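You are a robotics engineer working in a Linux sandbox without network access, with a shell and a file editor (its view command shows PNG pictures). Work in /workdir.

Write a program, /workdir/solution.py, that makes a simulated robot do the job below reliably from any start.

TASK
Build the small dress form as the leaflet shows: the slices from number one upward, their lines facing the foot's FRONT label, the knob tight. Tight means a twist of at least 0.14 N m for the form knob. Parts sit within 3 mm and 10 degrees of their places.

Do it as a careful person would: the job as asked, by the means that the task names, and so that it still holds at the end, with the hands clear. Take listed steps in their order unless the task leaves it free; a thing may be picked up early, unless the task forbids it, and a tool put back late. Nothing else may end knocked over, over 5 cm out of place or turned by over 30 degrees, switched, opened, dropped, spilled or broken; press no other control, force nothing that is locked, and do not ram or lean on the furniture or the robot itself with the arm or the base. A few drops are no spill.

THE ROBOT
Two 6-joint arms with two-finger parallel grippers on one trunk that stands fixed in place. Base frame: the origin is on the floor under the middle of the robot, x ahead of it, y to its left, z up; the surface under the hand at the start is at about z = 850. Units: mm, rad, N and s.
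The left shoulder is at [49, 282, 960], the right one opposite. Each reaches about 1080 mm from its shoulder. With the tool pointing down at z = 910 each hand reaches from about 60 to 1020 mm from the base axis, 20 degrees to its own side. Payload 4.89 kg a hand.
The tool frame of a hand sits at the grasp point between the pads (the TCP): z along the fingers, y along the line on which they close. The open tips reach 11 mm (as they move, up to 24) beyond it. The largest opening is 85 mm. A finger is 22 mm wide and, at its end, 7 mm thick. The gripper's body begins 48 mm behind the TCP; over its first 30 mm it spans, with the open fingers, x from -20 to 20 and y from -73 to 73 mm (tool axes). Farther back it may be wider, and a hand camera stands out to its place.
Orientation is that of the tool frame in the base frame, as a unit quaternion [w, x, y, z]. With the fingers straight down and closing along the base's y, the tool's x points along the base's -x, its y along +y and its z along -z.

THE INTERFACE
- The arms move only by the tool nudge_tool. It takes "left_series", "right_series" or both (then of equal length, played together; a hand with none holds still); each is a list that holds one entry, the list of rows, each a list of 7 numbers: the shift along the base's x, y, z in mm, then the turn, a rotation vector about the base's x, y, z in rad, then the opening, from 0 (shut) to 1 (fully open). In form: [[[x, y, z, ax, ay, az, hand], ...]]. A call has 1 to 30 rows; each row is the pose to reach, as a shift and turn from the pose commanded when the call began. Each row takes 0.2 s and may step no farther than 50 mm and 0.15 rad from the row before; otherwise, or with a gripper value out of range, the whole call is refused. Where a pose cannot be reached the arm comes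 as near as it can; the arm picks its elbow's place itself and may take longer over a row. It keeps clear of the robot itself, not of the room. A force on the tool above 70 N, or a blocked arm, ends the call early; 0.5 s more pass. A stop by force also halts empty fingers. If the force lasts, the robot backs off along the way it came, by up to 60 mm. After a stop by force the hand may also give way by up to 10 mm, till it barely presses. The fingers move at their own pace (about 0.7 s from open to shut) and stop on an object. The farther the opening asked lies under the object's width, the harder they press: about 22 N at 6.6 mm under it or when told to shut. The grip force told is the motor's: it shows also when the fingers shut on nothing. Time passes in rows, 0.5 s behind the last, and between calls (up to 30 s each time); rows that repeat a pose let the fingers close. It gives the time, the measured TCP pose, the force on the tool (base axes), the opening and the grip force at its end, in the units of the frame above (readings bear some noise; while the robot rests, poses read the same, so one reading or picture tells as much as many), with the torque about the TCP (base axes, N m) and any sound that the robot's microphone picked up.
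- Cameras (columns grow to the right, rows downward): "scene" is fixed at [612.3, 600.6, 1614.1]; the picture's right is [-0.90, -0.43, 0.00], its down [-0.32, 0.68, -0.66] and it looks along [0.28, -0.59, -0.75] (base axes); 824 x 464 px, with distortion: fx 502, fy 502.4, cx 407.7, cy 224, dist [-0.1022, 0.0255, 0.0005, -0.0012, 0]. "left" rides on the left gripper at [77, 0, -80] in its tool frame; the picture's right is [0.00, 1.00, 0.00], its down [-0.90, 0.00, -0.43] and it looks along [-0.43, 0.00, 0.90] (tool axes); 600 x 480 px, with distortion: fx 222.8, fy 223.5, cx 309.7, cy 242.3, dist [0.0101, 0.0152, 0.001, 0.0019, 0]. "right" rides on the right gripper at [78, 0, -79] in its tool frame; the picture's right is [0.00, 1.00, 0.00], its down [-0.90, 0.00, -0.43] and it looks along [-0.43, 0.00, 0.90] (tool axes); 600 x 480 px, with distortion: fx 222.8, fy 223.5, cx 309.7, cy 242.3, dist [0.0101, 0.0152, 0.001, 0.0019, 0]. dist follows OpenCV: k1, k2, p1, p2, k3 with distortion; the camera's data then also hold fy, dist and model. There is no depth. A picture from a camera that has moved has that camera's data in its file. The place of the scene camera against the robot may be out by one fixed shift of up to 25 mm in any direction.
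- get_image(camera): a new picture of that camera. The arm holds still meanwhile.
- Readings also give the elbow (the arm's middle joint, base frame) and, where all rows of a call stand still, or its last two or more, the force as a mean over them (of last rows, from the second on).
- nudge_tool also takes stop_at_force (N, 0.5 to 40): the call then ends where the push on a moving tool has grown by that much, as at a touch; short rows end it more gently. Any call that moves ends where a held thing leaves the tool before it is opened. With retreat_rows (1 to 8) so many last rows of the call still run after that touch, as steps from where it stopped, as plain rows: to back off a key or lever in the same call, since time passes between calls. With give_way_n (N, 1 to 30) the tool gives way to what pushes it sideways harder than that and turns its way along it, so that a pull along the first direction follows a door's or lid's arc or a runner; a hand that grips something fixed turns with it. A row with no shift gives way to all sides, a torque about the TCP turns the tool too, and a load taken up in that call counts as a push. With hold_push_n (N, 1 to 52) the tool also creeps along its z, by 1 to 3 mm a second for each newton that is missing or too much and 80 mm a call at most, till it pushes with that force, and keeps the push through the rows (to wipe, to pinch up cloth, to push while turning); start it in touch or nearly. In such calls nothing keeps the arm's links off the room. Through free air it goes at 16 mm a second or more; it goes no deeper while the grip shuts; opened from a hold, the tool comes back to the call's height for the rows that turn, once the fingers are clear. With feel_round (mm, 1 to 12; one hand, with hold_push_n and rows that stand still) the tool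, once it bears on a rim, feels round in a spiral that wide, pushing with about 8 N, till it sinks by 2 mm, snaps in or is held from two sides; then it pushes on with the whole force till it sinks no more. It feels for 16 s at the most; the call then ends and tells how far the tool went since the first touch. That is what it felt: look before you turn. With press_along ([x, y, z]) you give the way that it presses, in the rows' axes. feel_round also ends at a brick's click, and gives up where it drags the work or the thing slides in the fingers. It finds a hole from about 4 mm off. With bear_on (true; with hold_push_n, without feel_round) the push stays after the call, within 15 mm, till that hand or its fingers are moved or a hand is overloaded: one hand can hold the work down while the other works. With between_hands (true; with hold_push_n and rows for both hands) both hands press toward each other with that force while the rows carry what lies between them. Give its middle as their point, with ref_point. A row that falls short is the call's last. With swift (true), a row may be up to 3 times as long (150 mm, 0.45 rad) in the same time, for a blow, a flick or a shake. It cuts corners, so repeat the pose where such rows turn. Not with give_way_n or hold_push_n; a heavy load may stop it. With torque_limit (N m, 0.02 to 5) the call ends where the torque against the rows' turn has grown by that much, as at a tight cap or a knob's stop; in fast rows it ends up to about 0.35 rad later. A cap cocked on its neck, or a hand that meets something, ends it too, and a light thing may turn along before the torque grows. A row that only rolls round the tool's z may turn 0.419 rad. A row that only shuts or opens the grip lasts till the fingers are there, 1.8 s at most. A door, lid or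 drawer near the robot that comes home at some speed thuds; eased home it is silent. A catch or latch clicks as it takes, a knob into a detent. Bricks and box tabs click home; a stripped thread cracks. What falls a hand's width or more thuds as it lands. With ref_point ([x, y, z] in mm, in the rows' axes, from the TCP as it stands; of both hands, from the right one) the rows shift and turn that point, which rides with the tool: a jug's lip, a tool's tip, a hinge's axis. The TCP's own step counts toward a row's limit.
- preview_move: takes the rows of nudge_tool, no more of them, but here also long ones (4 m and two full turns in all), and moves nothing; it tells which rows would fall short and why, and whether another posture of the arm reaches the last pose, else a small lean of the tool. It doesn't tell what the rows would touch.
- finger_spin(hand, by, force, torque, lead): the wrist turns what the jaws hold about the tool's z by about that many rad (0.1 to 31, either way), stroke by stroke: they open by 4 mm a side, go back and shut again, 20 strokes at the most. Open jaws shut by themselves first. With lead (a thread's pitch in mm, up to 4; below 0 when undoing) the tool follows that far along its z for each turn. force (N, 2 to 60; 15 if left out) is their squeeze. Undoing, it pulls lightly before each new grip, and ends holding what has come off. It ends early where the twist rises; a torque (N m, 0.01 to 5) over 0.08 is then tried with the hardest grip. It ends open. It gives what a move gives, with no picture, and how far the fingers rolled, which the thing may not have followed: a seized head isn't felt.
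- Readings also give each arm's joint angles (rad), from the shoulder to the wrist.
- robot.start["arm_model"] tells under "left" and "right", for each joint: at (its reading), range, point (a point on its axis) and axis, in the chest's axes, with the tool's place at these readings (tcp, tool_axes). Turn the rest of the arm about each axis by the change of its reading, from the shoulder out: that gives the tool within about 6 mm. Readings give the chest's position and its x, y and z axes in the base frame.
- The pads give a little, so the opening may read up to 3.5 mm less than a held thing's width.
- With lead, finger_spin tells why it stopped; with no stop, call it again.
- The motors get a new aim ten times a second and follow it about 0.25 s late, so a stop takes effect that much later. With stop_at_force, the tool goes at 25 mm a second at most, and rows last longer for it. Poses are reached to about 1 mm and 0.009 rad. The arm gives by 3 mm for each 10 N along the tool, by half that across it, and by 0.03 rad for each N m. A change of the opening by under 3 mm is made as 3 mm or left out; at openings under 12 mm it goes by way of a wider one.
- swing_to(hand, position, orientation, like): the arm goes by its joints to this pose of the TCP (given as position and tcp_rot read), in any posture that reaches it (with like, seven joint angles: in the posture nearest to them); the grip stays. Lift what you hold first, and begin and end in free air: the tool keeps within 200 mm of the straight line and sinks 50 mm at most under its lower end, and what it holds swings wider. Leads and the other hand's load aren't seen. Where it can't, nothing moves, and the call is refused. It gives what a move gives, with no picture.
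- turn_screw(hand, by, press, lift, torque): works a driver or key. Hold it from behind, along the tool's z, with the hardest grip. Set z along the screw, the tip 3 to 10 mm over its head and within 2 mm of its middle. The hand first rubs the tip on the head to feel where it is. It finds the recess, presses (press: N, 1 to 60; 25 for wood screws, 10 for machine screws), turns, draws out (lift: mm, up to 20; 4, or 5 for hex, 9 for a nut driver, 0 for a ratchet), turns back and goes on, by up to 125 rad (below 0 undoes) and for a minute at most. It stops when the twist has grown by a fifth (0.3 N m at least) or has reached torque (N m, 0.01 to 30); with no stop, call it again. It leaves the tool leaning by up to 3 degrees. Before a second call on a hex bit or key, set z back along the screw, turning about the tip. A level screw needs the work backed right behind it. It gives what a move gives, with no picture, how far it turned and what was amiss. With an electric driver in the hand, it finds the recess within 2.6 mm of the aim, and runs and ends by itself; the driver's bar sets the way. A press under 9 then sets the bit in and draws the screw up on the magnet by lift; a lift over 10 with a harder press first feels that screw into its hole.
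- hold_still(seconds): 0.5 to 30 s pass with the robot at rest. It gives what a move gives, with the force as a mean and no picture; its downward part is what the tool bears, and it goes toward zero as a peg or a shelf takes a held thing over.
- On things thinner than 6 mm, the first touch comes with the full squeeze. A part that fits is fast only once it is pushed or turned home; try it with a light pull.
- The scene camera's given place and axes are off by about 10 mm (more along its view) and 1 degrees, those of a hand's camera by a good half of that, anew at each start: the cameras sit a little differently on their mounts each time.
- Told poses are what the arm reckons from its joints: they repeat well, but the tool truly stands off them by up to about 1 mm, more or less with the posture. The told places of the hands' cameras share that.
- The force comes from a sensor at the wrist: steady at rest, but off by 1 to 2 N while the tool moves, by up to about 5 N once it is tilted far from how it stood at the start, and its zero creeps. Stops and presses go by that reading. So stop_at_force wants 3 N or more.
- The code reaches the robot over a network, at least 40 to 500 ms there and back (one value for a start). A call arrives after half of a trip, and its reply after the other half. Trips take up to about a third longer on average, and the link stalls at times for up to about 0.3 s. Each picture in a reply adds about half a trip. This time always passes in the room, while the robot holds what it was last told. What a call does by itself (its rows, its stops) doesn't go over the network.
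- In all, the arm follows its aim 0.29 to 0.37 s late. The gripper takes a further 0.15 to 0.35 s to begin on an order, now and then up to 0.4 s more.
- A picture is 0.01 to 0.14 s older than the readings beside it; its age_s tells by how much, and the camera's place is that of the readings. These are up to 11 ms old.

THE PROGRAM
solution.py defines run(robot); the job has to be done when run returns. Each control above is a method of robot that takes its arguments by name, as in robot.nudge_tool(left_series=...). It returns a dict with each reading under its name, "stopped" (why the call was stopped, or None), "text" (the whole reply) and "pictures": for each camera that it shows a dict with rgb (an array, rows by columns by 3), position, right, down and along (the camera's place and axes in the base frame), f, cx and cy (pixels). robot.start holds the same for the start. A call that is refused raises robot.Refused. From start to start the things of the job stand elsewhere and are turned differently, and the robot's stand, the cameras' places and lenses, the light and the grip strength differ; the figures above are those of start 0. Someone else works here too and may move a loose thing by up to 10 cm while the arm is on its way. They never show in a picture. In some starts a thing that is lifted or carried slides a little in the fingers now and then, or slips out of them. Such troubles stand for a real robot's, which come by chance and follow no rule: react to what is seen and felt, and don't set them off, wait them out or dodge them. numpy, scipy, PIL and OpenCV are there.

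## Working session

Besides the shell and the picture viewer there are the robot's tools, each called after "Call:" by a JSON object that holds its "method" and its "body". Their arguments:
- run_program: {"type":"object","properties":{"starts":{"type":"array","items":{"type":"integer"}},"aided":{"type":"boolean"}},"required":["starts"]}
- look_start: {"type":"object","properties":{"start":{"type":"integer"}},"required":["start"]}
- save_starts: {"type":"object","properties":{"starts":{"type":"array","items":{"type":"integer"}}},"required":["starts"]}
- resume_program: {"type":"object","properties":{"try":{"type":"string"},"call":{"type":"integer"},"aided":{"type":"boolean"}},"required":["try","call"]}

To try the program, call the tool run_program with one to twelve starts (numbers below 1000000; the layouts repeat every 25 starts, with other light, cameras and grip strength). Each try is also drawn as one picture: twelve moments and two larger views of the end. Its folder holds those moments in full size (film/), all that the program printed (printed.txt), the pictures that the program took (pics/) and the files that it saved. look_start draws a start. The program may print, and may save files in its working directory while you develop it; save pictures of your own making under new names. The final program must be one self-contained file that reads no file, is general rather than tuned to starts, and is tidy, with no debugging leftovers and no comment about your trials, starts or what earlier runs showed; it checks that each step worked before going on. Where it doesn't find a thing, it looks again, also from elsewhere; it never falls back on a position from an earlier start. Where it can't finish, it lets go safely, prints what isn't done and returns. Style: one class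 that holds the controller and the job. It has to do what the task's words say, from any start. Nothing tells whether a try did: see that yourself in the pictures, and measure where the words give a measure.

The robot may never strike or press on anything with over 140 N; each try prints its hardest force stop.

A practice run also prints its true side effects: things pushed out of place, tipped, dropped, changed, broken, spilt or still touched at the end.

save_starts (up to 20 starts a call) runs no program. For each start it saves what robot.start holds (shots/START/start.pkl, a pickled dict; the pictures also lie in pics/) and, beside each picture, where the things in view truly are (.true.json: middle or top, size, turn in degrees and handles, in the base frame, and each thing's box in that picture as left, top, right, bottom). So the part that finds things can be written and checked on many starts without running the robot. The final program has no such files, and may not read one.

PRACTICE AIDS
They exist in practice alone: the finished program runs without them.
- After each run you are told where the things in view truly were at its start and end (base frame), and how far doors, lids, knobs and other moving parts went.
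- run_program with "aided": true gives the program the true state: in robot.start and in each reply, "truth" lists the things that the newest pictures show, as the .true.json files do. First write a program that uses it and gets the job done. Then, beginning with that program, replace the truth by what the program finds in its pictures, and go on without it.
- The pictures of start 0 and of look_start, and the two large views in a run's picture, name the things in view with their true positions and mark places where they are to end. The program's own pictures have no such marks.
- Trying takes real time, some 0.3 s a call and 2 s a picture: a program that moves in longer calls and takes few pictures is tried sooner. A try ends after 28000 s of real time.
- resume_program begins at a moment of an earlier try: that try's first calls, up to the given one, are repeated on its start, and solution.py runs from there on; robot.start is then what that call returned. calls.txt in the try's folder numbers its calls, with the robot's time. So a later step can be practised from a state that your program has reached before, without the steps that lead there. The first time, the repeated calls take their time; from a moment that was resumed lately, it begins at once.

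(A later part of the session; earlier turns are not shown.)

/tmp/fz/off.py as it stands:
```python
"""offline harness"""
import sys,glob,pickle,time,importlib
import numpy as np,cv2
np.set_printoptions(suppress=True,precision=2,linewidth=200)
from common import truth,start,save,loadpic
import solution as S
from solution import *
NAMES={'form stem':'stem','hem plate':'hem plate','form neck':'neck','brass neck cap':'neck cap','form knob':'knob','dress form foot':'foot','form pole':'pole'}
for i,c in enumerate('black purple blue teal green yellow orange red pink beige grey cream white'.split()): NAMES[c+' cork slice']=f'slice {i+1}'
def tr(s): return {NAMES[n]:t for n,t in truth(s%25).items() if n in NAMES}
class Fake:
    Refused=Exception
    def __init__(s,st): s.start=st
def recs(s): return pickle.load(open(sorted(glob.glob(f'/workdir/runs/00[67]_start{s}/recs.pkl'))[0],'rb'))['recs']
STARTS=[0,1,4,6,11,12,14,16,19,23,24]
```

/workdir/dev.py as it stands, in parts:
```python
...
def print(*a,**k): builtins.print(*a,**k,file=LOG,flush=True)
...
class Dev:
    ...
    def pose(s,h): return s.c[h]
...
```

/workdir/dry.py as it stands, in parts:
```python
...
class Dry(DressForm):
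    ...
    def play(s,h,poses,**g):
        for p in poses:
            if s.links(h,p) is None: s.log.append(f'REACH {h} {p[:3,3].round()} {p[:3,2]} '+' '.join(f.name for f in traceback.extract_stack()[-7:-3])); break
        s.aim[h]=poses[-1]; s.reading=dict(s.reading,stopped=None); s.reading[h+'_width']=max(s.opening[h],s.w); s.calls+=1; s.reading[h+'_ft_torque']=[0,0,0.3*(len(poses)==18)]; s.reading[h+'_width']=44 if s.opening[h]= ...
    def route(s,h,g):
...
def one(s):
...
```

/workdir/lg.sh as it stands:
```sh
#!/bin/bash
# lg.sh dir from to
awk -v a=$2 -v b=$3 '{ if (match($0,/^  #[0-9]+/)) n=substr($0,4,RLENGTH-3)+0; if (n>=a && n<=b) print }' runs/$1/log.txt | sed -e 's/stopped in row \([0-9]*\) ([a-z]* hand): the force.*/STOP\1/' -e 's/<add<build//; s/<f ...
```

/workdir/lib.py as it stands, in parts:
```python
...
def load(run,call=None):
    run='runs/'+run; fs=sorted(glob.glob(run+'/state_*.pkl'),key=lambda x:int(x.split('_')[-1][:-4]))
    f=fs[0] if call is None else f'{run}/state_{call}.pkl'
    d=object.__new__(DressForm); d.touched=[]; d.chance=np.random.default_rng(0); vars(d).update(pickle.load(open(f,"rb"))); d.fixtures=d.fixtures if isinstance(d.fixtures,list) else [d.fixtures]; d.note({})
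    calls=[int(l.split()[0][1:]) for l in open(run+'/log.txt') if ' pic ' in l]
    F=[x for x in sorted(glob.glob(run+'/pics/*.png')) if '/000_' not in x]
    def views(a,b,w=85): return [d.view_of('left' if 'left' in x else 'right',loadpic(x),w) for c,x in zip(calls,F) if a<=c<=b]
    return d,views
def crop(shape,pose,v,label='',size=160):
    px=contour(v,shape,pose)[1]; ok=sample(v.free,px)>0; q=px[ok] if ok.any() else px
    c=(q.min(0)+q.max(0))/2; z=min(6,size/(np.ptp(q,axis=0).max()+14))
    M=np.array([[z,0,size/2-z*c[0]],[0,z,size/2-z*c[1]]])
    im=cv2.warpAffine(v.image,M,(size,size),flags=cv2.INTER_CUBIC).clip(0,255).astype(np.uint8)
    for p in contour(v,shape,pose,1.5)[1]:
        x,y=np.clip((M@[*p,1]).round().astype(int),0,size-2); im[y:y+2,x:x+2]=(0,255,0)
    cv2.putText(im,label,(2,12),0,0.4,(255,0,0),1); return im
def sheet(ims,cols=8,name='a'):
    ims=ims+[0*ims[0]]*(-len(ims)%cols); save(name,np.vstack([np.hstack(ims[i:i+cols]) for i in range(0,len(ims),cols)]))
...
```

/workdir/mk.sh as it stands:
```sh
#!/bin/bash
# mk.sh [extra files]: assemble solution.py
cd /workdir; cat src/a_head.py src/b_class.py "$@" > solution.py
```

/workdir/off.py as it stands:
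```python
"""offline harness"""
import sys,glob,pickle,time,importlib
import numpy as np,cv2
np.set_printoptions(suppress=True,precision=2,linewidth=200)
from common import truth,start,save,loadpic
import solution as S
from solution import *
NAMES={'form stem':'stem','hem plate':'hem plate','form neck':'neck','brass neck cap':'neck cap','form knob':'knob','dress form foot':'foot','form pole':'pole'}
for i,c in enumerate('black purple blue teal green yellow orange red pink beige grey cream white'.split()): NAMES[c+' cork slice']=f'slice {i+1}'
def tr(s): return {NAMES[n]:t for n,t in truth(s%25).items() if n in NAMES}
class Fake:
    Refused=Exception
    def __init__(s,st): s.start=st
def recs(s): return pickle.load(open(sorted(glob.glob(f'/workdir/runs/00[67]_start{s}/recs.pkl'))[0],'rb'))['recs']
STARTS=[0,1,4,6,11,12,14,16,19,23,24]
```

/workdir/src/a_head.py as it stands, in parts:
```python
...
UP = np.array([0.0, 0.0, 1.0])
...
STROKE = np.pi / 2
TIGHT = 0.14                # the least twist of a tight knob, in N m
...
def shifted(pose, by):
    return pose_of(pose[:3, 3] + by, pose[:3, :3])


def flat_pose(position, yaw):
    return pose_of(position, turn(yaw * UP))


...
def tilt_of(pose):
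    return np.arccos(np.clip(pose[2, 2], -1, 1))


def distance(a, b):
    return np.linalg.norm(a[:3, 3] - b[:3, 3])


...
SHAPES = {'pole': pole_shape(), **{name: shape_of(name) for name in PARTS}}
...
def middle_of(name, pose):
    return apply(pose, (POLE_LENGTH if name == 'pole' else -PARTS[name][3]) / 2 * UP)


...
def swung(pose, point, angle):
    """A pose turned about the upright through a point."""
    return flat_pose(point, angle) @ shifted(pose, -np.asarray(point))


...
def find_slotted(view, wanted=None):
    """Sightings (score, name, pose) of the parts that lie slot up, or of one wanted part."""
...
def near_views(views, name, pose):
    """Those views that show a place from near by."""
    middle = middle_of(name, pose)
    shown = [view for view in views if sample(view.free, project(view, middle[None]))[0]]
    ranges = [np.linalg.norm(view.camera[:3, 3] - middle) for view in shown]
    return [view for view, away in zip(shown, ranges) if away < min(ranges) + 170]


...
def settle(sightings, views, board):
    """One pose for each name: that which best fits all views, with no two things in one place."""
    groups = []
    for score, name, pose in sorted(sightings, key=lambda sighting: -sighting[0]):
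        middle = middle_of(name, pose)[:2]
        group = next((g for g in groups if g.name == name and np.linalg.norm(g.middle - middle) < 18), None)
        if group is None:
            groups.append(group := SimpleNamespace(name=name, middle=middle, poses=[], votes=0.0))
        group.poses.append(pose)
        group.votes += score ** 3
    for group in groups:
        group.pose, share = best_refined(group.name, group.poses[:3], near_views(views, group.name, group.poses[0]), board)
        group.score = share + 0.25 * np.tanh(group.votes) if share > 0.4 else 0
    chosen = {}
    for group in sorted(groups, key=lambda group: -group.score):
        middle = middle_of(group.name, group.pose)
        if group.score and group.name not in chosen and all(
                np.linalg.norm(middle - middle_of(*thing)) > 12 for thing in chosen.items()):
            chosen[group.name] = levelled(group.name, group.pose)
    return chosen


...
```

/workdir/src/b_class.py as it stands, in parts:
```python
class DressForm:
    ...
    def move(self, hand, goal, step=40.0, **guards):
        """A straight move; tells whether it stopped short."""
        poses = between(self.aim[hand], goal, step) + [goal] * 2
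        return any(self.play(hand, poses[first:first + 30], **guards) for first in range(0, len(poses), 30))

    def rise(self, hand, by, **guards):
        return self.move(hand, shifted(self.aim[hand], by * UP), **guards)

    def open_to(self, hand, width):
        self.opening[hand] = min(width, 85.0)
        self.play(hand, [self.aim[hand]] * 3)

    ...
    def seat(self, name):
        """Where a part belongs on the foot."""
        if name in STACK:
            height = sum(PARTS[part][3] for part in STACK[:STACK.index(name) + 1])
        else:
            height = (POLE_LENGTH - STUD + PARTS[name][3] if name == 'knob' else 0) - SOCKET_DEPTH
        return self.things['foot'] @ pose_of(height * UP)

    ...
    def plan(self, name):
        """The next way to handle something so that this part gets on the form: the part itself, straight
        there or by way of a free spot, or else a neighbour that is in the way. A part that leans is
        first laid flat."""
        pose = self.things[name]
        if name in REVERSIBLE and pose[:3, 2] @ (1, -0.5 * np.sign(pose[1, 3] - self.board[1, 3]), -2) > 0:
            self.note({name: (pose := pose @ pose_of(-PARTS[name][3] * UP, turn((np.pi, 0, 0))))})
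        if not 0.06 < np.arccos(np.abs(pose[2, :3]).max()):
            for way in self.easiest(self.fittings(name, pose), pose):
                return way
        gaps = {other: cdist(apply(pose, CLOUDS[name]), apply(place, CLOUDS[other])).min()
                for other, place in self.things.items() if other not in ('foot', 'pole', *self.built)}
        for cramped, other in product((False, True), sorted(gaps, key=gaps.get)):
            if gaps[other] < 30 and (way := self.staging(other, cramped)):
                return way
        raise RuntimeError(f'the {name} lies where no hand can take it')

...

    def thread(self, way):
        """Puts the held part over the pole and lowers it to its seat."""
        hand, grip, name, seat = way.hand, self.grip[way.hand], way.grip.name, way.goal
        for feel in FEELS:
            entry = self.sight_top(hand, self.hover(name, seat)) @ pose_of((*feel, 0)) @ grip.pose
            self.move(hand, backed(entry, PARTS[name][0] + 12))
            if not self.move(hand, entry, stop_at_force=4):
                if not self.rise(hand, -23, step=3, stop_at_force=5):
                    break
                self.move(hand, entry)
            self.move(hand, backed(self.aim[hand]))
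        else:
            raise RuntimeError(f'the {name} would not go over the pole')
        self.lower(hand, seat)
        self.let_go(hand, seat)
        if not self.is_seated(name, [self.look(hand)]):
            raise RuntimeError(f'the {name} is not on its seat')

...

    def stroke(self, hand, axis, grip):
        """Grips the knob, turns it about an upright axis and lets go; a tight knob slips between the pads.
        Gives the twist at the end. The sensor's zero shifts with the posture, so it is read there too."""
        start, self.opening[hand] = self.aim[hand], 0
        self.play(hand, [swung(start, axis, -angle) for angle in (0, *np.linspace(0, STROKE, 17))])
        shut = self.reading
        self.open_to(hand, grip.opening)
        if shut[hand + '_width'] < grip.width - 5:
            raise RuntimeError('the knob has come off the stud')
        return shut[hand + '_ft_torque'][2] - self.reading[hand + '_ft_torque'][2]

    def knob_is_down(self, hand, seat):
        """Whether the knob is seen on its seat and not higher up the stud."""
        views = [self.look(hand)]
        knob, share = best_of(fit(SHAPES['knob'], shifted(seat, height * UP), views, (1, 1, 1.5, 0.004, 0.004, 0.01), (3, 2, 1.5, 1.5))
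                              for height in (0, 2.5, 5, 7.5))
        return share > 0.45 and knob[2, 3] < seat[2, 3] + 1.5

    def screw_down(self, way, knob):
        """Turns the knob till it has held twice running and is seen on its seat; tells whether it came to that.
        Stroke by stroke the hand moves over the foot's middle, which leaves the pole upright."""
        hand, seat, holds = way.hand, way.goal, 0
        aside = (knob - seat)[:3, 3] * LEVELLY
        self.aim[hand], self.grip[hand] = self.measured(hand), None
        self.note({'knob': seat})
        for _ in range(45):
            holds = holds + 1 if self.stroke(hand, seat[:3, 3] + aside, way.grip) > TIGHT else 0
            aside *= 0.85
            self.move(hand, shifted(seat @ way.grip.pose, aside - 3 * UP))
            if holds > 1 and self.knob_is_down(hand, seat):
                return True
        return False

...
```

Call:
{"method": "resume_program", "body": {"try": "030_start160", "call": 746}}

```text
start 160: the program ran to its end; ended at 2036 s after 92 calls; force stops 0; side effects: form green is still touched; form orange is still touched; picture: runs/031_start160/film.png
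truly, at the start (base frame, mm): form pole middle [679.0, -36.0, 875.0], turned 0.0 degrees; form stem middle [942.0, 93.0, 860.0], turned 61.0 degrees; hem plate middle [736.0, 99.0, 864.0], turned 153.0 degrees; black cork slice middle [771.0, -288.0, 865.0], turned -90.0 degrees; purple cork slice middle [861.0, 228.0, 865.0], turned -90.0 degrees; blue cork slice middle [772.0, -404.0, 865.0], turned -90.0 degrees; teal cork slice middle [858.0, 344.0, 865.0], turned -90.0 degrees; green cork slice middle [760.0, -155.0, 865.0], turned 114.0 degrees; yellow cork slice middle [680.0, 228.0, 865.0], turned -90.0 degrees; orange cork slice middle [666.0, -397.0, 865.0], turned 0.0 degrees; red cork slice middle [667.0, 325.0, 865.0], turned 93.0 degrees; pink cork slice middle [853.0, -404.0, 865.0], turned -90.0 degrees; beige cork slice middle [759.0, 232.0, 865.0], turned 85.0 degrees; grey cork slice middle [686.0, -269.0, 865.0], turned 96.0 degrees; cream cork slice middle [771.0, 344.0, 865.0], turned -90.0 degrees; white cork slice middle [858.0, -288.0, 865.0], turned -90.0 degrees
truly, at the end (base frame, mm): form pole middle [805.0, -30.0, 1001.0], turned 87.0 degrees; form stem middle [805.0, -30.0, 903.0], turned 89.0 degrees; hem plate middle [805.0, -30.0, 918.0], turned -91.0 degrees; black cork slice middle [806.0, -30.0, 929.0], turned -91.0 degrees; purple cork slice middle [807.0, -30.0, 942.0], turned -91.0 degrees; blue cork slice middle [806.0, -30.0, 955.0], turned -91.0 degrees; teal cork slice middle [805.0, -30.0, 968.0], turned -91.0 degrees; green cork slice middle [803.0, -30.0, 981.0], turned -91.0 degrees; yellow cork slice middle [803.0, -30.0, 994.0], turned -92.0 degrees; orange cork slice middle [803.0, -30.0, 1007.0], turned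 -92.0 degrees; red cork slice middle [803.0, -30.0, 1020.0], turned -92.0 degrees; pink cork slice middle [800.0, -30.0, 1033.0], turned -92.0 degrees; beige cork slice middle [801.0, -30.0, 1046.0], turned -92.0 degrees; grey cork slice middle [804.0, -30.0, 1059.0], turned -92.0 degrees; cream cork slice middle [805.0, -30.0, 1072.0], turned -92.0 degrees; white cork slice middle [805.0, -30.0, 1085.0], turned -92.0 degrees
home [ 801.5  -39.3 1147. ] ['left_mean force', 'left_ft_torque', 'right_mean force', 'right_ft_torque']
grip 28.8 28.5 26.7 dth: 26.7
right_grip_force: 28.8
right_joint angles: [0.133, 0.574, 0.0, 1.063, 2.009, 0.923, -0.995]
right_elbow: [287.9, -383.0, 1316.9]
right joints allow a turn about the tool's z of: [4.014, -1.92]
chest position: [0.2, 0.0, 960.1]
chest axes: [[1.0, 0.0, 0.0], [0.0, 1.0, 0.0], [0.0, 0.0, 1.0]]
shut still [-0.16, -0.13, -0.14, -0.16, -0.15]
stroke 17 0.14 [0.11, 0.11, 0.09, 0.08, 0.07, 0.11] 28.8
   open -0.01 [-0.02, -0.02, 0.0, -0.01, -0.01]
stroke 12 0.1 [0.11, 0.09, 0.11, 0.09, 0.07, 0.1] 29.0
   open -0.02 [0.0, -0.01, -0.01, 0.01, 0.04]
stroke 30 0.12 [0.1, 0.13, 0.1, 0.1, 0.08, 0.1] 28.3
   open 0.04 [0.03, 0.06, 0.04, 0.06, 0.01]
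limit 42 [(0.04, False, -0.12), (0.07, False, -0.16), (0.1, False, -0.11), (0.13, False, -0.11)]
limit 0 [(0.1, True, -0.07), (0.14, True, -0.06), (0.18, True, -0.08), (0.22, True, -0.07), (0.26, False, 0.02), (0.3, False, 0.06), (0.35, False, 0.07)]
```

```bash
cd /workdir && python3 - <<'E'
p='src/b_class.py'; s=open(p).read()
a=s.index('    def stroke(self'); b=s.index('    def knob_is_down')
s=s[:a]+'''    def stroke(self, hand, axis, grip):
        """Grips the knob, turns it about an upright axis and lets go; a tight knob slips between the pads.
        Tells whether it took the twist of a tight one. Only the first stretch of the turn can show that,
        as the sensor's zero shifts with the posture."""
        self.open_to(hand, 0)
        gripped = self.reading[hand + '_width'] > grip.width - 5
        held = self.play(hand, [swung(self.aim[hand], axis, -angle) for angle in np.linspace(0, 0.24, 9)], torque_limit=TIGHT)
        self.play(hand, [swung(self.aim[hand], axis, -angle) for angle in np.linspace(0, STROKE - 0.24, 15)])
        self.open_to(hand, grip.opening)
        if not gripped:
            raise RuntimeError('the knob has come off the stud')
        return held

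'''+s[b:]
old="holds = holds + 1 if self.stroke(hand, seat[:3, 3] + aside, way.grip) > TIGHT else 0"
assert old in s
s=s.replace(old,"holds = holds + 1 if self.stroke(hand, seat[:3, 3] + aside, way.grip) else 0")
open(p,'w').write(s)
E
sed -i "s/return g.get('stop_at_force')==5 and/return 'torque_limit' in g or g.get('stop_at_force')==5 and/" dry.py
grep -n "TROUBLE\|^== [far]\|plan neck\|found\|^   neck" runs/030_start160/log.txt | grep -i "neck" | cut -c1-160; for s in 151 155; do grep -n "TROUBLE\|^== [far]\|plan neck\|found\|^   neck" runs/030_start$s/log.txt | grep -i "neck" | cut -c1-160; done
```

```text
59:   neck [925.2 177.5 864.2] yaw 162 tilt 4 
60:   neck cap [938.  173.9 855. ] yaw -17 tilt 0 
541:== add neck #387 real 1823s
542:  plan neck left lean 0 open 44.6 stage [694.8 167.3 875.3]
551:!! TROUBLE the fingers missed the neck #394
552:== recover neck #394 real 1839s
601:   neck cap [937.7 174.1 855. ] yaw 162 tilt 0 
602:   neck [927.  176.9 862.7] yaw 159 tilt 4 
604:== add neck #438 real 1935s
605:  plan neck left lean 0 open 44.6 stage [694.8 167.3 875.3]
614:!! TROUBLE the fingers missed the neck #445
615:== recover neck #445 real 1963s
663:   neck cap [934.4 165.8 855. ] yaw 164 tilt 0 
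664:   neck [923.9 169.4 863.2] yaw 163 tilt 4 
666:== add neck #488 real 2068s
667:  plan neck left lean 0 open 44.6 stage [694.8 167.3 875.3]
676:!! TROUBLE the fingers missed the neck #495
677:== recover neck #495 real 2095s
725:   neck cap [933.3 159.7 855. ] yaw 162 tilt 0 
726:   neck [920.5 164.3 865.1] yaw 162 tilt 4 
728:== add neck #538 real 2188s
729:  plan neck left lean 0 open 44.538765204624056 stage [694.8 167.3 875.3]
734:== find neck #541 real 2202s
739:  found neck [1154.4  214.6  863.6] yaw 71 tilt 51
740:!! TROUBLE the neck lies where no hand can take it #545
741:== recover neck #545 real 2211s
787:   neck cap [932.8 159.8 855. ] yaw 166 tilt 0 
788:   neck [ 973.5 -128.7  858.1] yaw 132 tilt 0 
790:== add neck #586 real 2304s
791:  plan neck right lean -25 open 44.538765204624056 stage [ 694.8 -152.7  875.3]
806:  plan neck right lean 55 open 44.53876520462407 final
833:== add neck cap #618 real 2434s
834:  plan neck cap left lean 48 open 49.12891625152164 final
59:   neck [ 961.1 -210.8  861.7] yaw 82 tilt 24 
60:   neck cap [924.7  87.  864. ] yaw 62 tilt 0 
569:== add neck #409 real 1927s
570:  plan neck right lean -35 open 44.538765204624056 stage [ 746.  -281.   875.3]
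579:!! TROUBLE the fingers missed the neck #416
580:== recover neck #416 real 1944s
631:   neck cap [924.5  87.  864. ] yaw 63 tilt 0 
632:   neck [1036.8 -163.6  858.1] yaw -2 tilt 0 
634:== add neck #462 real 2049s
635:  plan neck right lean 40 open 44.599999999999994 stage [ 746.  -201.   875.3]
654:  plan neck right lean 55 open 44.53876520462407 final
693:== add neck cap #507 real 2250s
694:  plan neck cap left lean 55 open 49.128916251521645 final
59:   neck [995.3 257.1 862.5] yaw 20 tilt 6 
60:   neck cap [1007.   255.9  855. ] yaw 17 tilt 0 
565:== add neck #406 real 1733s
566:  plan neck left lean 25 open 44.53876520462406 stage [746.  261.  875.3]
571:== find neck #409 real 1743s
575:  found neck [1123.4   94.8  865.1] yaw 133 tilt 30
576:!! TROUBLE the neck lies where no hand can take it #412
577:== recover neck #412 real 1749s
625:   neck cap [1007.2  256.   855. ] yaw 17 tilt 0 
626:   neck [1007.4  -67.2  858.1] yaw 132 tilt 0 
628:== add neck #455 real 1843s
629:  plan neck right lean 40 open 44.538765204624056 stage [ 746.  -299.   875.3]
646:  plan neck right lean 55 open 44.6 final
672:== add neck cap #488 real 1953s
673:  plan neck cap left lean 25 open 49.12891625152164 stage [746. 261. 869.]
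689:  plan neck cap left lean 55 open 49.12891625152164 final
```

```bash
cd /workdir && ./lg.sh 030_start151 409 417; ./lg.sh 030_start150 95 175 | grep -A14 "add hem" | head -30; cat lib.py; cat t34.py
```

```text
 like slice 13 0.82 [ 854.9 -79.6 1090.1]
 like slice 12 0.45 [ 854.9 -82.1 1077.2]
== add neck #409 real 1927s
 plan neck right lean -35 open 44.538765204624056 stage [ 746. -281. 875.3]
 #410 949s go<pick r [ 970.6 -347.4 936.6] F [ 0.6 0.8 -0.5] w 44.8 
 #411 951s go<pick r [ 966.8 -211.1 942.2] F [-0.5 0.7 0.2] w 44.8 
 fit pick 0.61 at [ 964.7 -211. 869.1] moved [ 0.2 -0.4 0. ]
 #413 953s pick r [ 967. -212. 912.1] F [ 0.4 0.7 -0.2] w 44.8 
 #414 955s pick r [ 967. -211.9 887.2] F [-0.2 0.8 0.4] w 44.8 
 #415 957s open_to<pick<fetch r [ 967. -211.8 887.4] F [-0.1 0.7 0.4] w 0.0 
 #416 959s open_to<pick<fetch r [ 967. -211.9 887.4] F [-0.1 0.7 0.4] w 44.8 
!! TROUBLE the fingers missed the neck #416
== recover neck #416 real 1944s
 #417 963s free_hands<recover<attempt r [ 966.8 -211.5 941.7] F [-0.1 0.7 -0.1] w 44.8 
== add hem plate #111 real 635s
 plan hem plate left lean 48 open 85 final
 #112 266s go<pick l [691.4 112.7 934. ] F [-1. -0.6 0.2] w 85.1 
 fit pick 0.96 at [692.3 99.3 869. ] moved [-0.2 0. -0. ]
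 #114 267s pick l [691.9 113.1 903.5] F [-0.1 -0.5 0.8] w 85.1 
 #115 270s pick l [692. 112.8 878.5] F [-0.4 -0.4 0.9] w 85.1 
 #116 272s open_to<pick<fetch l [693.1 114.3 883.5] F [1.1 1.9 5.3] w 0.0 stopped in row 3 (left hand): the held thing left the tool; the commanded pose is now the measured one
 #117 274s open_to<pick<fetch l [693.9 114.6 883.2] F [-0.6 -0.5 0.7] w 85.1 
!! TROUBLE the fingers missed the hem plate #117
== recover hem plate #117 real 649s
 #118 278s free_hands<recover<attempt l [694.3 114.2 938.5] F [-0.1 -0.7 0. ] w 85.1 
 #119 282s go<look_from l [ 748.3 82.5 1110. ] F [-0.5 -0.1 0.2] w 85.1 
 #121 285s open_to<look_from<sweep r [ 450.7 -400.1 1150.2] F [-0.5 0.4 0.9] w 85.1 
 #122 288s go<look_from l [ 450.2 400.2 1150. ] F [-0.4 -0. 0.4] w 85.1 
 #123 291s go<look_from r [ 748.5 -237.6 1108.2] F [0.5 0.7 0.6] w 85.1 
--
== add hem plate #160 real 772s
 plan hem plate left lean 25 open 66.0 stage [746. 82. 869.]
 #161 396s go<pick r [ 450.7 -400.3 1149.6] F [-0.5 0.9 0.2] w 85.1 
 #162 400s go<pick l [674.4 69.6 937.2] F [-0.1 -1.1 0.7] w 66.3 
 fit pick 0.87 at [674.5 68.2 866. ] moved [-1. -0.4 -0. ]
 #164 402s pick l [672.8 69.6 907.4] F [ 0. -0.7 0.6] w 66.3 
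 #165 404s pick l [672.7 69.2 882.1] F [-0.6 -0.8 1. ] w 66.3 
 #166 406s open_to<pick<fetch l [672.7 69.2 882.3] F [-0.7 -0.8 1.2] w 49.6 
 #167 408s rise<pick<fetch l [672.9 69.1 937.4] F [-0.6 -0.7 0.4] w 49.6 
 #168 411s go<set_down l [745.2 85.8 940.1] F [-0.1 -0.7 0.1] w 49.6 
 load 0.93 [745.9 83.6 923.3] moved [-0.5 -0.3 -0.6] turn [-0.3 0.1 0.1]
 #170 413s set_down l [745.8 85.4 910.9] F [ 0.2 -0.9 0.2] w 49.6 
 #171 417s set_down l [746. 85.6 885.7] F [-0.4 0.3 3.8] w 49.6 STOP16
 #172 419s open_to<set_down<fetch l [746. 85.6 885.7] F [ 0.1 -0.2 0.9] w 65.5 
from off import *
def load(run,call=None):
    run='runs/'+run; fs=sorted(glob.glob(run+'/state_*.pkl'),key=lambda x:int(x.split('_')[-1][:-4]))
    f=fs[0] if call is None else f'{run}/state_{call}.pkl'
    d=object.__new__(DressForm); d.touched=[]; d.chance=np.random.default_rng(0); vars(d).update(pickle.load(open(f,"rb"))); d.fixtures=d.fixtures if isinstance(d.fixtures,list) else [d.fixtures]; d.note({})
    calls=[int(l.split()[0][1:]) for l in open(run+'/log.txt') if ' pic ' in l]
    F=[x for x in sorted(glob.glob(run+'/pics/*.png')) if '/000_' not in x]
    def views(a,b,w=85): return [d.view_of('left' if 'left' in x else 'right',loadpic(x),w) for c,x in zip(calls,F) if a<=c<=b]
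    return d,views
def crop(shape,pose,v,label='',size=160):
    px=contour(v,shape,pose)[1]; ok=sample(v.free,px)>0; q=px[ok] if ok.any() else px
    c=(q.min(0)+q.max(0))/2; z=min(6,size/(np.ptp(q,axis=0).max()+14))
    M=np.array([[z,0,size/2-z*c[0]],[0,z,size/2-z*c[1]]])
    im=cv2.warpAffine(v.image,M,(size,size),flags=cv2.INTER_CUBIC).clip(0,255).astype(np.uint8)
    for p in contour(v,shape,pose,1.5)[1]:
        x,y=np.clip((M@[*p,1]).round().astype(int),0,size-2); im[y:y+2,x:x+2]=(0,255,0)
    cv2.putText(im,label,(2,12),0,0.4,(255,0,0),1); return im
def sheet(ims,cols=8,name='a'):
    ims=ims+[0*ims[0]]*(-len(ims)%cols); save(name,np.vstack([np.hstack(ims[i:i+cols]) for i in range(0,len(ims),cols)]))
def show(n,p): return f'{middle_of(n,p)} yaw {np.degrees(yaw_of(p)):.0f} tilt {np.degrees(tilt_of(p)):.0f} dir {np.degrees(np.arctan2(p[1,2],p[0,2])):.0f} low {lowest(n,p):.1f}'
from lib import *
import os
from multiprocessing import Pool
import re
cv2.setNumThreads(1)
def one(run):
    d,views=load(run); V=views(0,42)[:18]; old=dict(d.things); d.things={}; t=time.time()
    sight=[s for v in V for s in find_slotted(v)]; t1=time.time()-t; t=time.time(); d.take_stock(sight,V); out=[]
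    for n in SHAPES:
        a,b=old.get(n),d.things.get(n)
        if a is None or b is None: 
            if a is not b: out.append(f'{n} {"NEW "+show(n,b) if a is None else "GONE"}')
        elif n!='pole' and (np.linalg.norm(middle_of(n,a)-middle_of(n,b))>1.5 or abs(tilt_of(a)-tilt_of(b))>0.05 or 0.06<tilt_of(b)): out.append(f'{n} {show(n,a)} -> {show(n,b)}')
    return f'{run} {t1:.0f}s {time.time()-t:.0f}s '+'\n      '.join(out)
runs=sys.argv[1:] or [os.path.basename(r) for r in sorted(glob.glob('runs/029*'))]
for r in Pool(2).imap(one,runs): print(r,flush=True)
```

```bash
cd /workdir && ./mk.sh && cat > t37.py <<'E'
from lib import *
from multiprocessing import Pool
cv2.setNumThreads(1)
def one(a):
    run,true=a
    d,views=load(run); V=views(0,42)[:18]; out=[run]; ims=[]
    old=d.things['neck']
    sight=[s for v in V for s in find_slotted(v)]
    for sc,n,p in sight:
        if n in('neck','neck cap','stem'): out.append(f'   {n} {sc:.2f} {middle_of(n,p).round()} tilt {np.degrees(tilt_of(p)):.0f}')
    T=flat_pose((true[0],true[1],866.3),0)
    for P in (old,T):
        ims+=[crop(SHAPES['neck'],P,v,run[-3:],140) for v in sorted(near_views(V,'neck',P),key=lambda v:distance(v.camera,P))[:4]]
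        ims+=[0*ims[0]]*(-len(ims)%4)
    return '\n'.join(out),ims
R=Pool(2).map(one,[('030_start151',(1036.8,-163.6)),('030_start155',(1007.4,-67.2)),('030_start160',(973.5,-128.7))])
for r in R: print(r[0])
sheet([i for r in R for i in r[1]])
E
OMP_NUM_THREADS=1 python3 t37.py
```

```text
030_start151
   stem 0.91 [981.  73. 868.] tilt 0
   neck 0.63 [920.  90. 868.] tilt 0
   neck 0.74 [ 960. -211.  862.] tilt 28
   stem 0.82 [982.  71. 866.] tilt 0
   stem 0.93 [986.  72. 860.] tilt 0
   neck cap 0.83 [924.  89. 863.] tilt 0
   stem 0.92 [988.  69. 859.] tilt 0
   neck cap 0.89 [924.  87. 863.] tilt 0
   neck 0.63 [ 960. -209.  862.] tilt 22
   stem 0.93 [988.  70. 860.] tilt 0
   neck cap 0.95 [924.  88. 864.] tilt 0
   stem 0.85 [988.  70. 860.] tilt 1
   neck cap 0.89 [924.  87. 864.] tilt 0
   stem 0.80 [985.  71. 862.] tilt 1
   neck 0.54 [919.  90. 871.] tilt 0
   neck 0.58 [ 958. -212.  863.] tilt 32
   neck 0.54 [ 960. -211.  862.] tilt 26
   neck cap 0.80 [925.  86. 863.] tilt 0
   neck 0.46 [ 960. -211.  863.] tilt 24
030_start155
   stem 0.88 [963. 148. 868.] tilt 0
   neck cap 0.87 [998. 254. 864.] tilt 0
   neck 0.50 [1005.  -68.  860.] tilt 0
   stem 0.77 [964. 149. 867.] tilt 0
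   neck cap 0.88 [999. 255. 863.] tilt 0
   neck cap 0.85 [999. 263. 862.] tilt 1
   stem 0.89 [970. 147. 859.] tilt 0
   neck 0.70 [990. 258. 867.] tilt 1
   neck 0.58 [1000.  -58.  866.] tilt 0
   stem 0.91 [970. 148. 860.] tilt 0
   neck 0.67 [992. 256. 871.] tilt 1
   neck cap 0.81 [996. 258. 861.] tilt 1
   stem 0.80 [971. 146. 859.] tilt 0
   neck cap 0.81 [1003.  255.  859.] tilt 1
   neck 0.54 [999. -71. 867.] tilt 0
   stem 0.90 [970. 147. 859.] tilt 1
   neck 0.52 [1006.  -68.  859.] tilt 0
030_start160
   stem 0.90 [937.  95. 867.] tilt 0
   neck 0.70 [927. 174. 868.] tilt 0
   neck 0.59 [ 966. -130.  867.] tilt 0
   stem 0.89 [936.  95. 866.] tilt 0
   neck cap 0.79 [930. 174. 862.] tilt 0
   neck cap 0.97 [931. 182. 862.] tilt 0
   stem 0.90 [943.  92. 859.] tilt 1
   neck 0.70 [920. 180. 869.] tilt 1
   stem 0.94 [941.  93. 860.] tilt 0
   neck 0.58 [926. 176. 869.] tilt 1
   neck 0.75 [919. 180. 870.] tilt 0
   neck cap 0.85 [928. 177. 861.] tilt 1
   stem 0.78 [938.  94. 863.] tilt 1
   neck cap 0.77 [934. 174. 859.] tilt 1
   neck 0.55 [ 964. -132.  867.] tilt 0
   neck 0.52 [ 971. -131.  860.] tilt 1
   neck 0.54 [ 969. -130.  860.] tilt 0
```

View /workdir/pics/a.png

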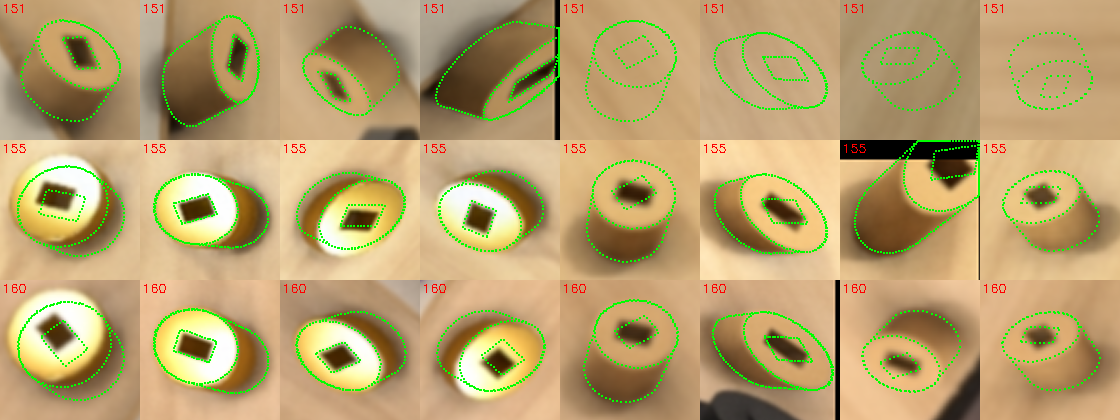

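```bash
cd /workdir && python3 - <<'E'
p='src/a_head.py'; s=open(p).read()
old='''                np.linalg.norm(middle - middle_of(*thing)) > 12 for thing in chosen.items()):'''
new='''                np.linalg.norm(middle - middle_of(*thing)) > 22 for thing in chosen.items()):'''
assert old in s; open(p,'w').write(s.replace(old,new))
p='src/b_class.py'; s=open(p).read()
old='''        if not 0.06 < np.arccos(np.abs(pose[2, :3]).max()):'''
new='''        if name == 'pole' or tilt_of(pose) < 0.06:'''
assert old in s; s=s.replace(old,new)
s=s.replace('''or else a neighbour that is in the way. A part that leans is
        first laid flat."""''','''or else a neighbour that is in the way. A part that leans or
        lies on its side is first set upright."""''')
open(p,'w').write(s)
E
./lg.sh 030_start157 140 330 | grep "load\|top\|STOP\|==\|TROUBLE\|plan" | cut -c1-130 | head -90
```

```text
 load 0.87 [ 730.8 91. 1158.6] moved [ 0.8 -1.9 -0.2] turn [-0.1 -0. 0.1]
 #141 364s go<sight_top l [ 775.1 128.8 1166.4] F [-1.2 -1.7 -0.4] w 26.9 
 load 0.82 [ 777.5 118.1 1157.7] moved [-0. -0. -0.] turn [-0.1 -0. 0. ]
 top 0.89 [ 803.8 20.9 1125. ] off [ 0.5 -0.4]
 #145 371s rise<thread<add l [ 800.9 32.8 1149.4] F [-0.5 -1.7 1.4] w 26.9 STOP9
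 #148 377s go<sight_top l [ 723.5 100.1 1167. ] F [-0.1 -0.3 -0.1] w 26.9 
 load 0.81 [ 730.6 92.9 1158.4] moved [-0.2 0.1 -0.1] turn [-0. -0. 0.2]
 #150 380s go<sight_top l [ 776.4 129.8 1166.6] F [-0.8 -1.9 0.3] w 26.9 
 load 0.73 [ 778.6 119.8 1157.8] moved [-0.1 0.1 -0. ] turn [-0. -0. 0.1]
 top 0.87 [ 804.4 21.2 1125. ] off [ 1. -0.2]
 #154 387s rise<thread<add l [ 801.9 33.6 1149.5] F [-0.7 -1.3 0.8] w 26.9 STOP9
 #157 393s go<sight_top l [ 724.3 100.7 1167.2] F [-0.3 -0.4 -0.2] w 26.9 
 load 0.76 [ 731.7 93.5 1158.5] moved [ 0.1 -0. -0. ] turn [-0. -0.1 0.2]
 #159 396s go<sight_top l [ 776.6 130. 1167.4] F [-1.1 -1.7 0. ] w 26.9 
 load 0.72 [ 779. 120. 1158.5] moved [-0. -0. -0.] turn [-0.1 -0. 0.2]
 top 0.88 [ 804.4 21.5 1125. ] off [1. 0.1]
 #163 402s rise<thread<add l [ 801.9 35.4 1160.3] F [-1.2 -1.1 1.3] w 26.9 STOP5
 #166 408s go<sight_top l [ 724.9 100.7 1167. ] F [-0.6 -0.3 -0.1] w 26.9 
 load 0.78 [ 731.9 93.5 1155.9] moved [-0.1 0.1 -2.4] turn [-0. -0. 0.8]
 #168 411s go<sight_top l [ 777.9 130.4 1166.9] F [-1.4 -1.7 0.1] w 26.9 
 load 0.67 [ 780.1 120.2 1155.5] moved [-0. -0. -0.] turn [-0. -0. 0.1]
 top 0.85 [ 804. 21.2 1125. ] off [ 0.7 -0.2]
 #172 418s rise<thread<add l [ 801.5 31.5 1150.8] F [-0.5 -1.9 1.8] w 26.9 STOP9
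 #175 424s go<sight_top l [ 708.6 80.8 1169.2] F [-0.4 0.3 -0.3] w 26.9 
 load 0.75 [ 717.3 75.3 1158.2] moved [0. 0. 0.] turn [-0. -0. 0.2]
 #177 428s go<sight_top l [ 778.4 130.7 1170.2] F [-0.9 -1.6 -0.1] w 26.9 
 load 0.7 [ 780.9 120.7 1159. ] moved [-0.1 0. -0. ] turn [-0. -0. 0.1]
 top 0.82 [ 804.6 20.7 1125. ] off [ 1.3 -0.7]
 #181 435s rise<thread<add l [ 801.1 32.5 1150.8] F [-0.5 -1.6 1.3] w 26.9 STOP9
 #184 441s go<sight_top l [ 709.5 81.1 1169. ] F [-0.1 0.6 0.3] w 26.9 
 load 0.77 [ 718.1 75.6 1157.9] moved [0.1 0. 0. ] turn [-0. -0. 0.1]
 #186 444s go<sight_top l [ 779.7 131.1 1169.6] F [-1.2 -1.4 0.3] w 26.9 
 load 0.71 [ 781.5 121. 1158.3] moved [-0.1 0. -0. ] turn [-0. -0. 0.1]
 top 0.81 [ 804.3 20.7 1125. ] off [ 0.9 -0.7]
 #190 452s rise<thread<add l [ 803.4 32.9 1151.1] F [-0.6 -1. 1. ] w 26.9 STOP9
!! TROUBLE the stem would not go over the pole #192
== recover stem #192 real 843s
 load 0.78 [696.3 65.1 933.5] moved [ 0. 0.1 -0.1] turn [-0.1 0. 0.1]
 #196 464s set_down<free_hands<recover l [701.2 73.1 888.6] F [-1.3 -2.5 2.7] w 26.9 STOP16
== add stem #241 real 968s
 plan stem left lean 55 open 42.74261914279458 final
 #249 594s go<sight_top l [ 723. 98.7 1166.9] F [-0.2 -0.5 0.2] w 26.9 
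 load 0.87 [ 731.2 90.9 1158.3] moved [ 1. -2. -0.5] turn [-0. -0. -0.1]
 #251 596s go<sight_top l [ 774.3 128.9 1166.7] F [-0.5 -2.1 0.1] w 26.9 
 load 0.73 [ 777.4 117.9 1158.1] moved [-0. 0. -0.] turn [-0. -0. -0.1]
 top 0.82 [ 804.3 20.8 1125. ] off [ 0.9 -0.6]
 #255 604s rise<thread<add l [ 800.6 33.9 1149. ] F [-0.3 -1.3 0.9] w 26.9 STOP9
 #258 609s go<sight_top l [ 721.9 100.3 1167.5] F [-0.2 -0.4 -0.2] w 26.9 
 load 0.71 [ 730.2 92.1 1158.7] moved [-0.1 0.1 -0.1] turn [-0. -0. 0.1]
 #260 612s go<sight_top l [ 774.6 130.6 1167.1] F [-0.7 -2.3 0.4] w 26.9 
 load 0.65 [ 777.2 119.4 1158.6] moved [-0. 0. -0.1] turn [-0.1 -0. -0. ]
 top 0.86 [ 804.2 20.5 1125. ] off [ 0.9 -0.9]
 #264 619s rise<thread<add l [ 801.3 33.2 1148.5] F [-0.4 -1.9 0.9] w 26.9 STOP9
 #267 625s go<sight_top l [ 722. 100. 1167.3] F [-0. -0.6 0. ] w 26.9 
 load 0.74 [ 728.6 93.5 1160.9] moved [-1.3 1.2 2.3] turn [-0. -0. -0.2]
 #269 628s go<sight_top l [ 774.2 131.2 1167.9] F [-0.8 -2.2 0.1] w 26.9 
 load 0.6 [ 776.7 122.2 1161.3] moved [-0.2 0.3 -0.1] turn [0. 0. 0.2]
 top 0.87 [ 804.2 21. 1125. ] off [ 0.9 -0.4]
 #275 648s lower<thread<add l [801.1 31.1 922.3] F [-0.9 -2.8 0.9] w 26.9 STOP5
== add hem plate #279 real 1108s
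 plan hem plate left lean 55 open 66.0 final
 #286 666s go<sight_top l [ 725.5 99.7 1162. ] F [-0.5 -1.2 0.3] w 49.7 
 load 0.98 [ 733.3 91.9 1147.8] moved [ 1.2 -2.4 -0.7] turn [-0. -0. 0.]
 #288 670s go<sight_top l [ 804.5 132.2 1162.3] F [-1.1 -2.6 0.5] w 49.7 
 load 0.97 [ 804.2 121.1 1147.8] moved [ 0. -0. -0.] turn [-0. -0. 0.1]
 top 0.85 [ 804.4 20.5 1125. ] off [ 1.1 -0.9]
 #292 678s rise<thread<add l [ 805.3 33.3 1144.7] F [-0.6 -1.5 1.5] w 49.7 STOP9
 #295 684s go<sight_top l [ 723.8 101.8 1163.1] F [-0. -0.7 -0.2] w 49.7 
 load 0.98 [ 731.5 93.8 1148.3] moved [ 0. -0. 0.1] turn [-0.1 -0.1 -0. ]
 #297 687s go<sight_top l [ 805.3 133.9 1162.5] F [-0.8 -2.2 0.3] w 49.7 
 load 0.97 [ 805.1 122.8 1148.4] moved [-0. -0. 0.] turn [-0.1 -0. 0. ]
 top 0.85 [ 804.7 20.7 1125. ] off [ 1.4 -0.7]
 #301 696s rise<thread<add l [ 804.8 33.1 1144.3] F [-0.5 -2. 1.9] w 49.7 STOP9
 #304 702s go<sight_top l [ 724.5 101.7 1162.9] F [ 0.1 -0.9 -0.2] w 49.7 
 load 0.99 [ 732.3 93.9 1148.6] moved [ 0. -0. 0.1] turn [-0.1 -0.1 -0. ]
 #306 705s go<sight_top l [ 805.5 134.1 1162.9] F [-0.9 -2.7 0.5] w 49.7 
 load 0.98 [ 805.3 123.1 1148.8] moved [-0. -0. 0.] turn [-0.1 -0. -0. ]
 top 0.86 [ 804.5 20.9 1125. ] off [ 1.2 -0.4]
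 #310 713s rise<thread<add l [ 805.2 34.9 1155.6] F [-0.4 -2.3 1.5] w 49.7 STOP5
 #313 719s go<sight_top l [ 724.8 101.6 1162.1] F [-0.4 -0.8 0. ] w 49.7 
 load 0.97 [ 733.2 92.9 1144.4] moved [ 0.8 -0.8 -3.3] turn [0. 0. 0.]
 #315 722s go<sight_top l [ 805.1 134.3 1162.9] F [-1.2 -2.8 0.1] w 49.7 
 load 0.97 [ 804.8 122.4 1145.4] moved [ 0. -0. -0.] turn [ 0.1 -0. 0. ]
 top 0.85 [ 804.4 21.1 1125. ] off [ 1. -0.3]
 #319 731s rise<thread<add l [ 805. 33.6 1147.2] F [-0.6 -2.7 6.6] w 49.7 STOP10
 #322 737s go<sight_top l [ 723.8 102.6 1165.9] F [-0.1 -1.2 -0.1] w 49.7 
 load 0.94 [ 732.3 93.6 1145. ] moved [ 0.3 -0.3 -3.5] turn [0.1 0.1 0.1]
 #324 740s go<sight_top l [ 805. 135.1 1166.5] F [-0.9 -3. 0.4] w 49.7 
 load 0.94 [ 805.3 122.7 1145.3] moved [ 0. -0. 0.] turn [ 0.1 -0. 0.1]
 top 0.84 [ 804.8 20.5 1125. ] off [ 1.4 -0.9]
```

```bash
cd /workdir && python3 - <<'E'
p='src/b_class.py'; s=open(p).read()
old='''                if not self.rise(hand, -23, step=3, stop_at_force=5):
                    break
'''
new='''                if self.slip_over(hand, entry, seat[:3, 0]):
                    break
'''
assert old in s; s=s.replace(old,new)
old='''    def thread(self, way):'''
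new='''    def slip_over(self, hand, entry, along):
        """Lowers the held part from its entry pose past the stud and the pole's shoulder; tells whether it went.
        Once the stud is in the slot the part can be out only along the slot, so it is tried each way."""
        for shift, depth in ((0, 0), (-2.5, 12), (1.7, 12)):
            self.move(hand, shifted(entry, shift * along - depth * UP))
            if not self.rise(hand, depth - 25, step=2, stop_at_force=5):
                return True
            if self.aim[hand][2, 3] > entry[2, 3] - 12:
                break
        return False

    def thread(self, way):'''
s=s.replace(old,new); open(p,'w').write(s)
E
./mk.sh && OMP_NUM_THREADS=1 timeout 570 python3 dry.py 14 11 4 1 2>&1 | sed 's/REACH[^]]*][^]]*]//g' | cut -c1-400; OMP_NUM_THREADS=1 python3 t34.py 030_start155 030_start160 | cut -c1-250; cat lastfits.py; python3 lastfits.py 030_start150 030_start151 030_start153 030_start154 030_start155 030_start157 030_start158 030_start162 030_start163 030_start168; grep -h "fit <genexpr>" runs/030_start1{50,55,63}/log.txt | cut -c1-100
```

```text
14 17s 401c views16 pole:r30 stem:l-35> find hem plate:l55 (route 3 1s) (route 3 5s) s4:l0> s8:l25> s8:l48  worker one add thread  one add thread slip_over  add thread slip_over rise s9:r48 s12:l48  worker one add thread  one add thread slip_over  add thread slip_over rise neck:r55 neck cap:r55 knob:r-42 hold 9.7 0.7 views8
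11 20s 435c views16 pole:r30 (route 3 2s) hem plate:l25> find hem plate:l55 s4:l25> s8:l25>[2s] s9:r0> s11:r25> neck:r25> (route 3 1s) neck:r55 neck cap:l55 knob:r-42 hold 9.7 0.7 views10
4 14s 404c views16 pole:r30 stem:l0> hem plate:r55n (route 3 2s) s4:l25> neck:l40> find neck:r55 neck cap:l55 knob:r-42 hold 9.7 0.7 views10
1 28s 411c views16 pole:r30 hem plate:l48n (route 3 2s)  worker one add thread  one add thread slip_over  add thread slip_over rise (route 3 9s)  worker one add thread  one add thread slip_over s5:r48 (route 2 5s) s8:l25> s12:l25>  worker one add thread  one add thread slip_over  add thread slip_over rise s13:r0> neck:r-35> find neck:r55 neck cap:l55 knob:r-42 hold 9.7 0.7 views9
030_start155 19s 17s stem [970.35 146.55 859.  ] yaw -8 tilt 4 dir -22 low 848.2 -> [970.37 146.51 860.  ] yaw 173 tilt 0 dir 0 low 850.0
      neck [995.28 257.15 862.51] yaw 20 tilt 6 dir -167 low 853.1 -> [1007.41  -67.37  858.15] yaw 133 tilt 0 dir 0 low 850.0
030_start160 17s 15s neck [925.24 177.46 864.17] yaw 162 tilt 4 dir 175 low 855.1 -> [ 973.48 -128.63  858.15] yaw 134 tilt 0 dir 0 low 850.0
import sys,cv2,numpy as np
# lastfits.py label dirs... : crops whose index is near the end
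rows=[]
for d in sys.argv[1:]:
    d,_,r=d.partition(':'); im=cv2.imread(f'runs/{d}/fits.png'); T=[im[y:y+200,x:x+200] for y in range(0,im.shape[0],200) for x in range(0,2000,200)]; T=[t for t in T if t.any()]
    a,b=[int(x) if x else None for x in r.split(':')] if r else (-8,None); T=T[a:b]; print(d,len(T)); T+=[0*T[0]]*(-len(T)%8)
    rows+=[np.hstack(T[i:i+8]) for i in range(0,len(T),8)]
cv2.imwrite('pics/a.png',np.vstack(rows))
030_start150 8
030_start151 8
030_start153 8
030_start154 8
030_start155 8
030_start157 8
030_start158 8
030_start162 8
030_start163 8
030_start168 8
    fit <genexpr> 0.83 at [ 855.7  -80.2 1147.5] moved [ 0.2 -0.3  0. ]
    fit <genexpr> 0.84 at [ 855.5  -80.6 1147.9] moved [-0.1 -0.7 -2.1]
    fit <genexpr> 0.42 at [ 855.8  -80.1 1151.6] moved [ 0.2 -0.2 -0.9]
    fit <genexpr> 0.35 at [ 855.8  -80.1 1155.2] moved [ 0.2 -0.2  0.2]
    fit <genexpr> 0.74 at [ 854.5   20.1 1146.9] moved [-0.  -0.2 -0.6]
    fit <genexpr> 0.38 at [ 854.4   19.8 1148.8] moved [-0.1 -0.5 -1.2]
    fit <genexpr> 0.29 at [ 854.5   19.6 1151.6] moved [-0.  -0.6 -0.9]
    fit <genexpr> 0.29 at [ 854.7   19.7 1154. ] moved [ 0.2 -0.6 -1. ]
    fit <genexpr> 0.69 at [ 855.   -29.2 1147. ] moved [-0.4 -0.3 -0.5]
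    fit <genexpr> 0.29 at [ 855.3  -29.  1149.1] moved [-0.1 -0.1 -0.9]
    fit <genexpr> 0.28 at [ 855.2  -28.6 1153.5] moved [-0.2  0.2  1. ]
    fit <genexpr> 0.33 at [ 855.2  -28.7 1154.2] moved [-0.2  0.2 -0.8]
```

```bash
cd /workdir && cp src/a_head.py src/a_head.v32 && cp src/b_class.py src/b_class.v32 && ./mk.sh src/z_dev.py && python3 -c "import ast;ast.parse(open('solution.py').read())"
```

```text
(no output)
```

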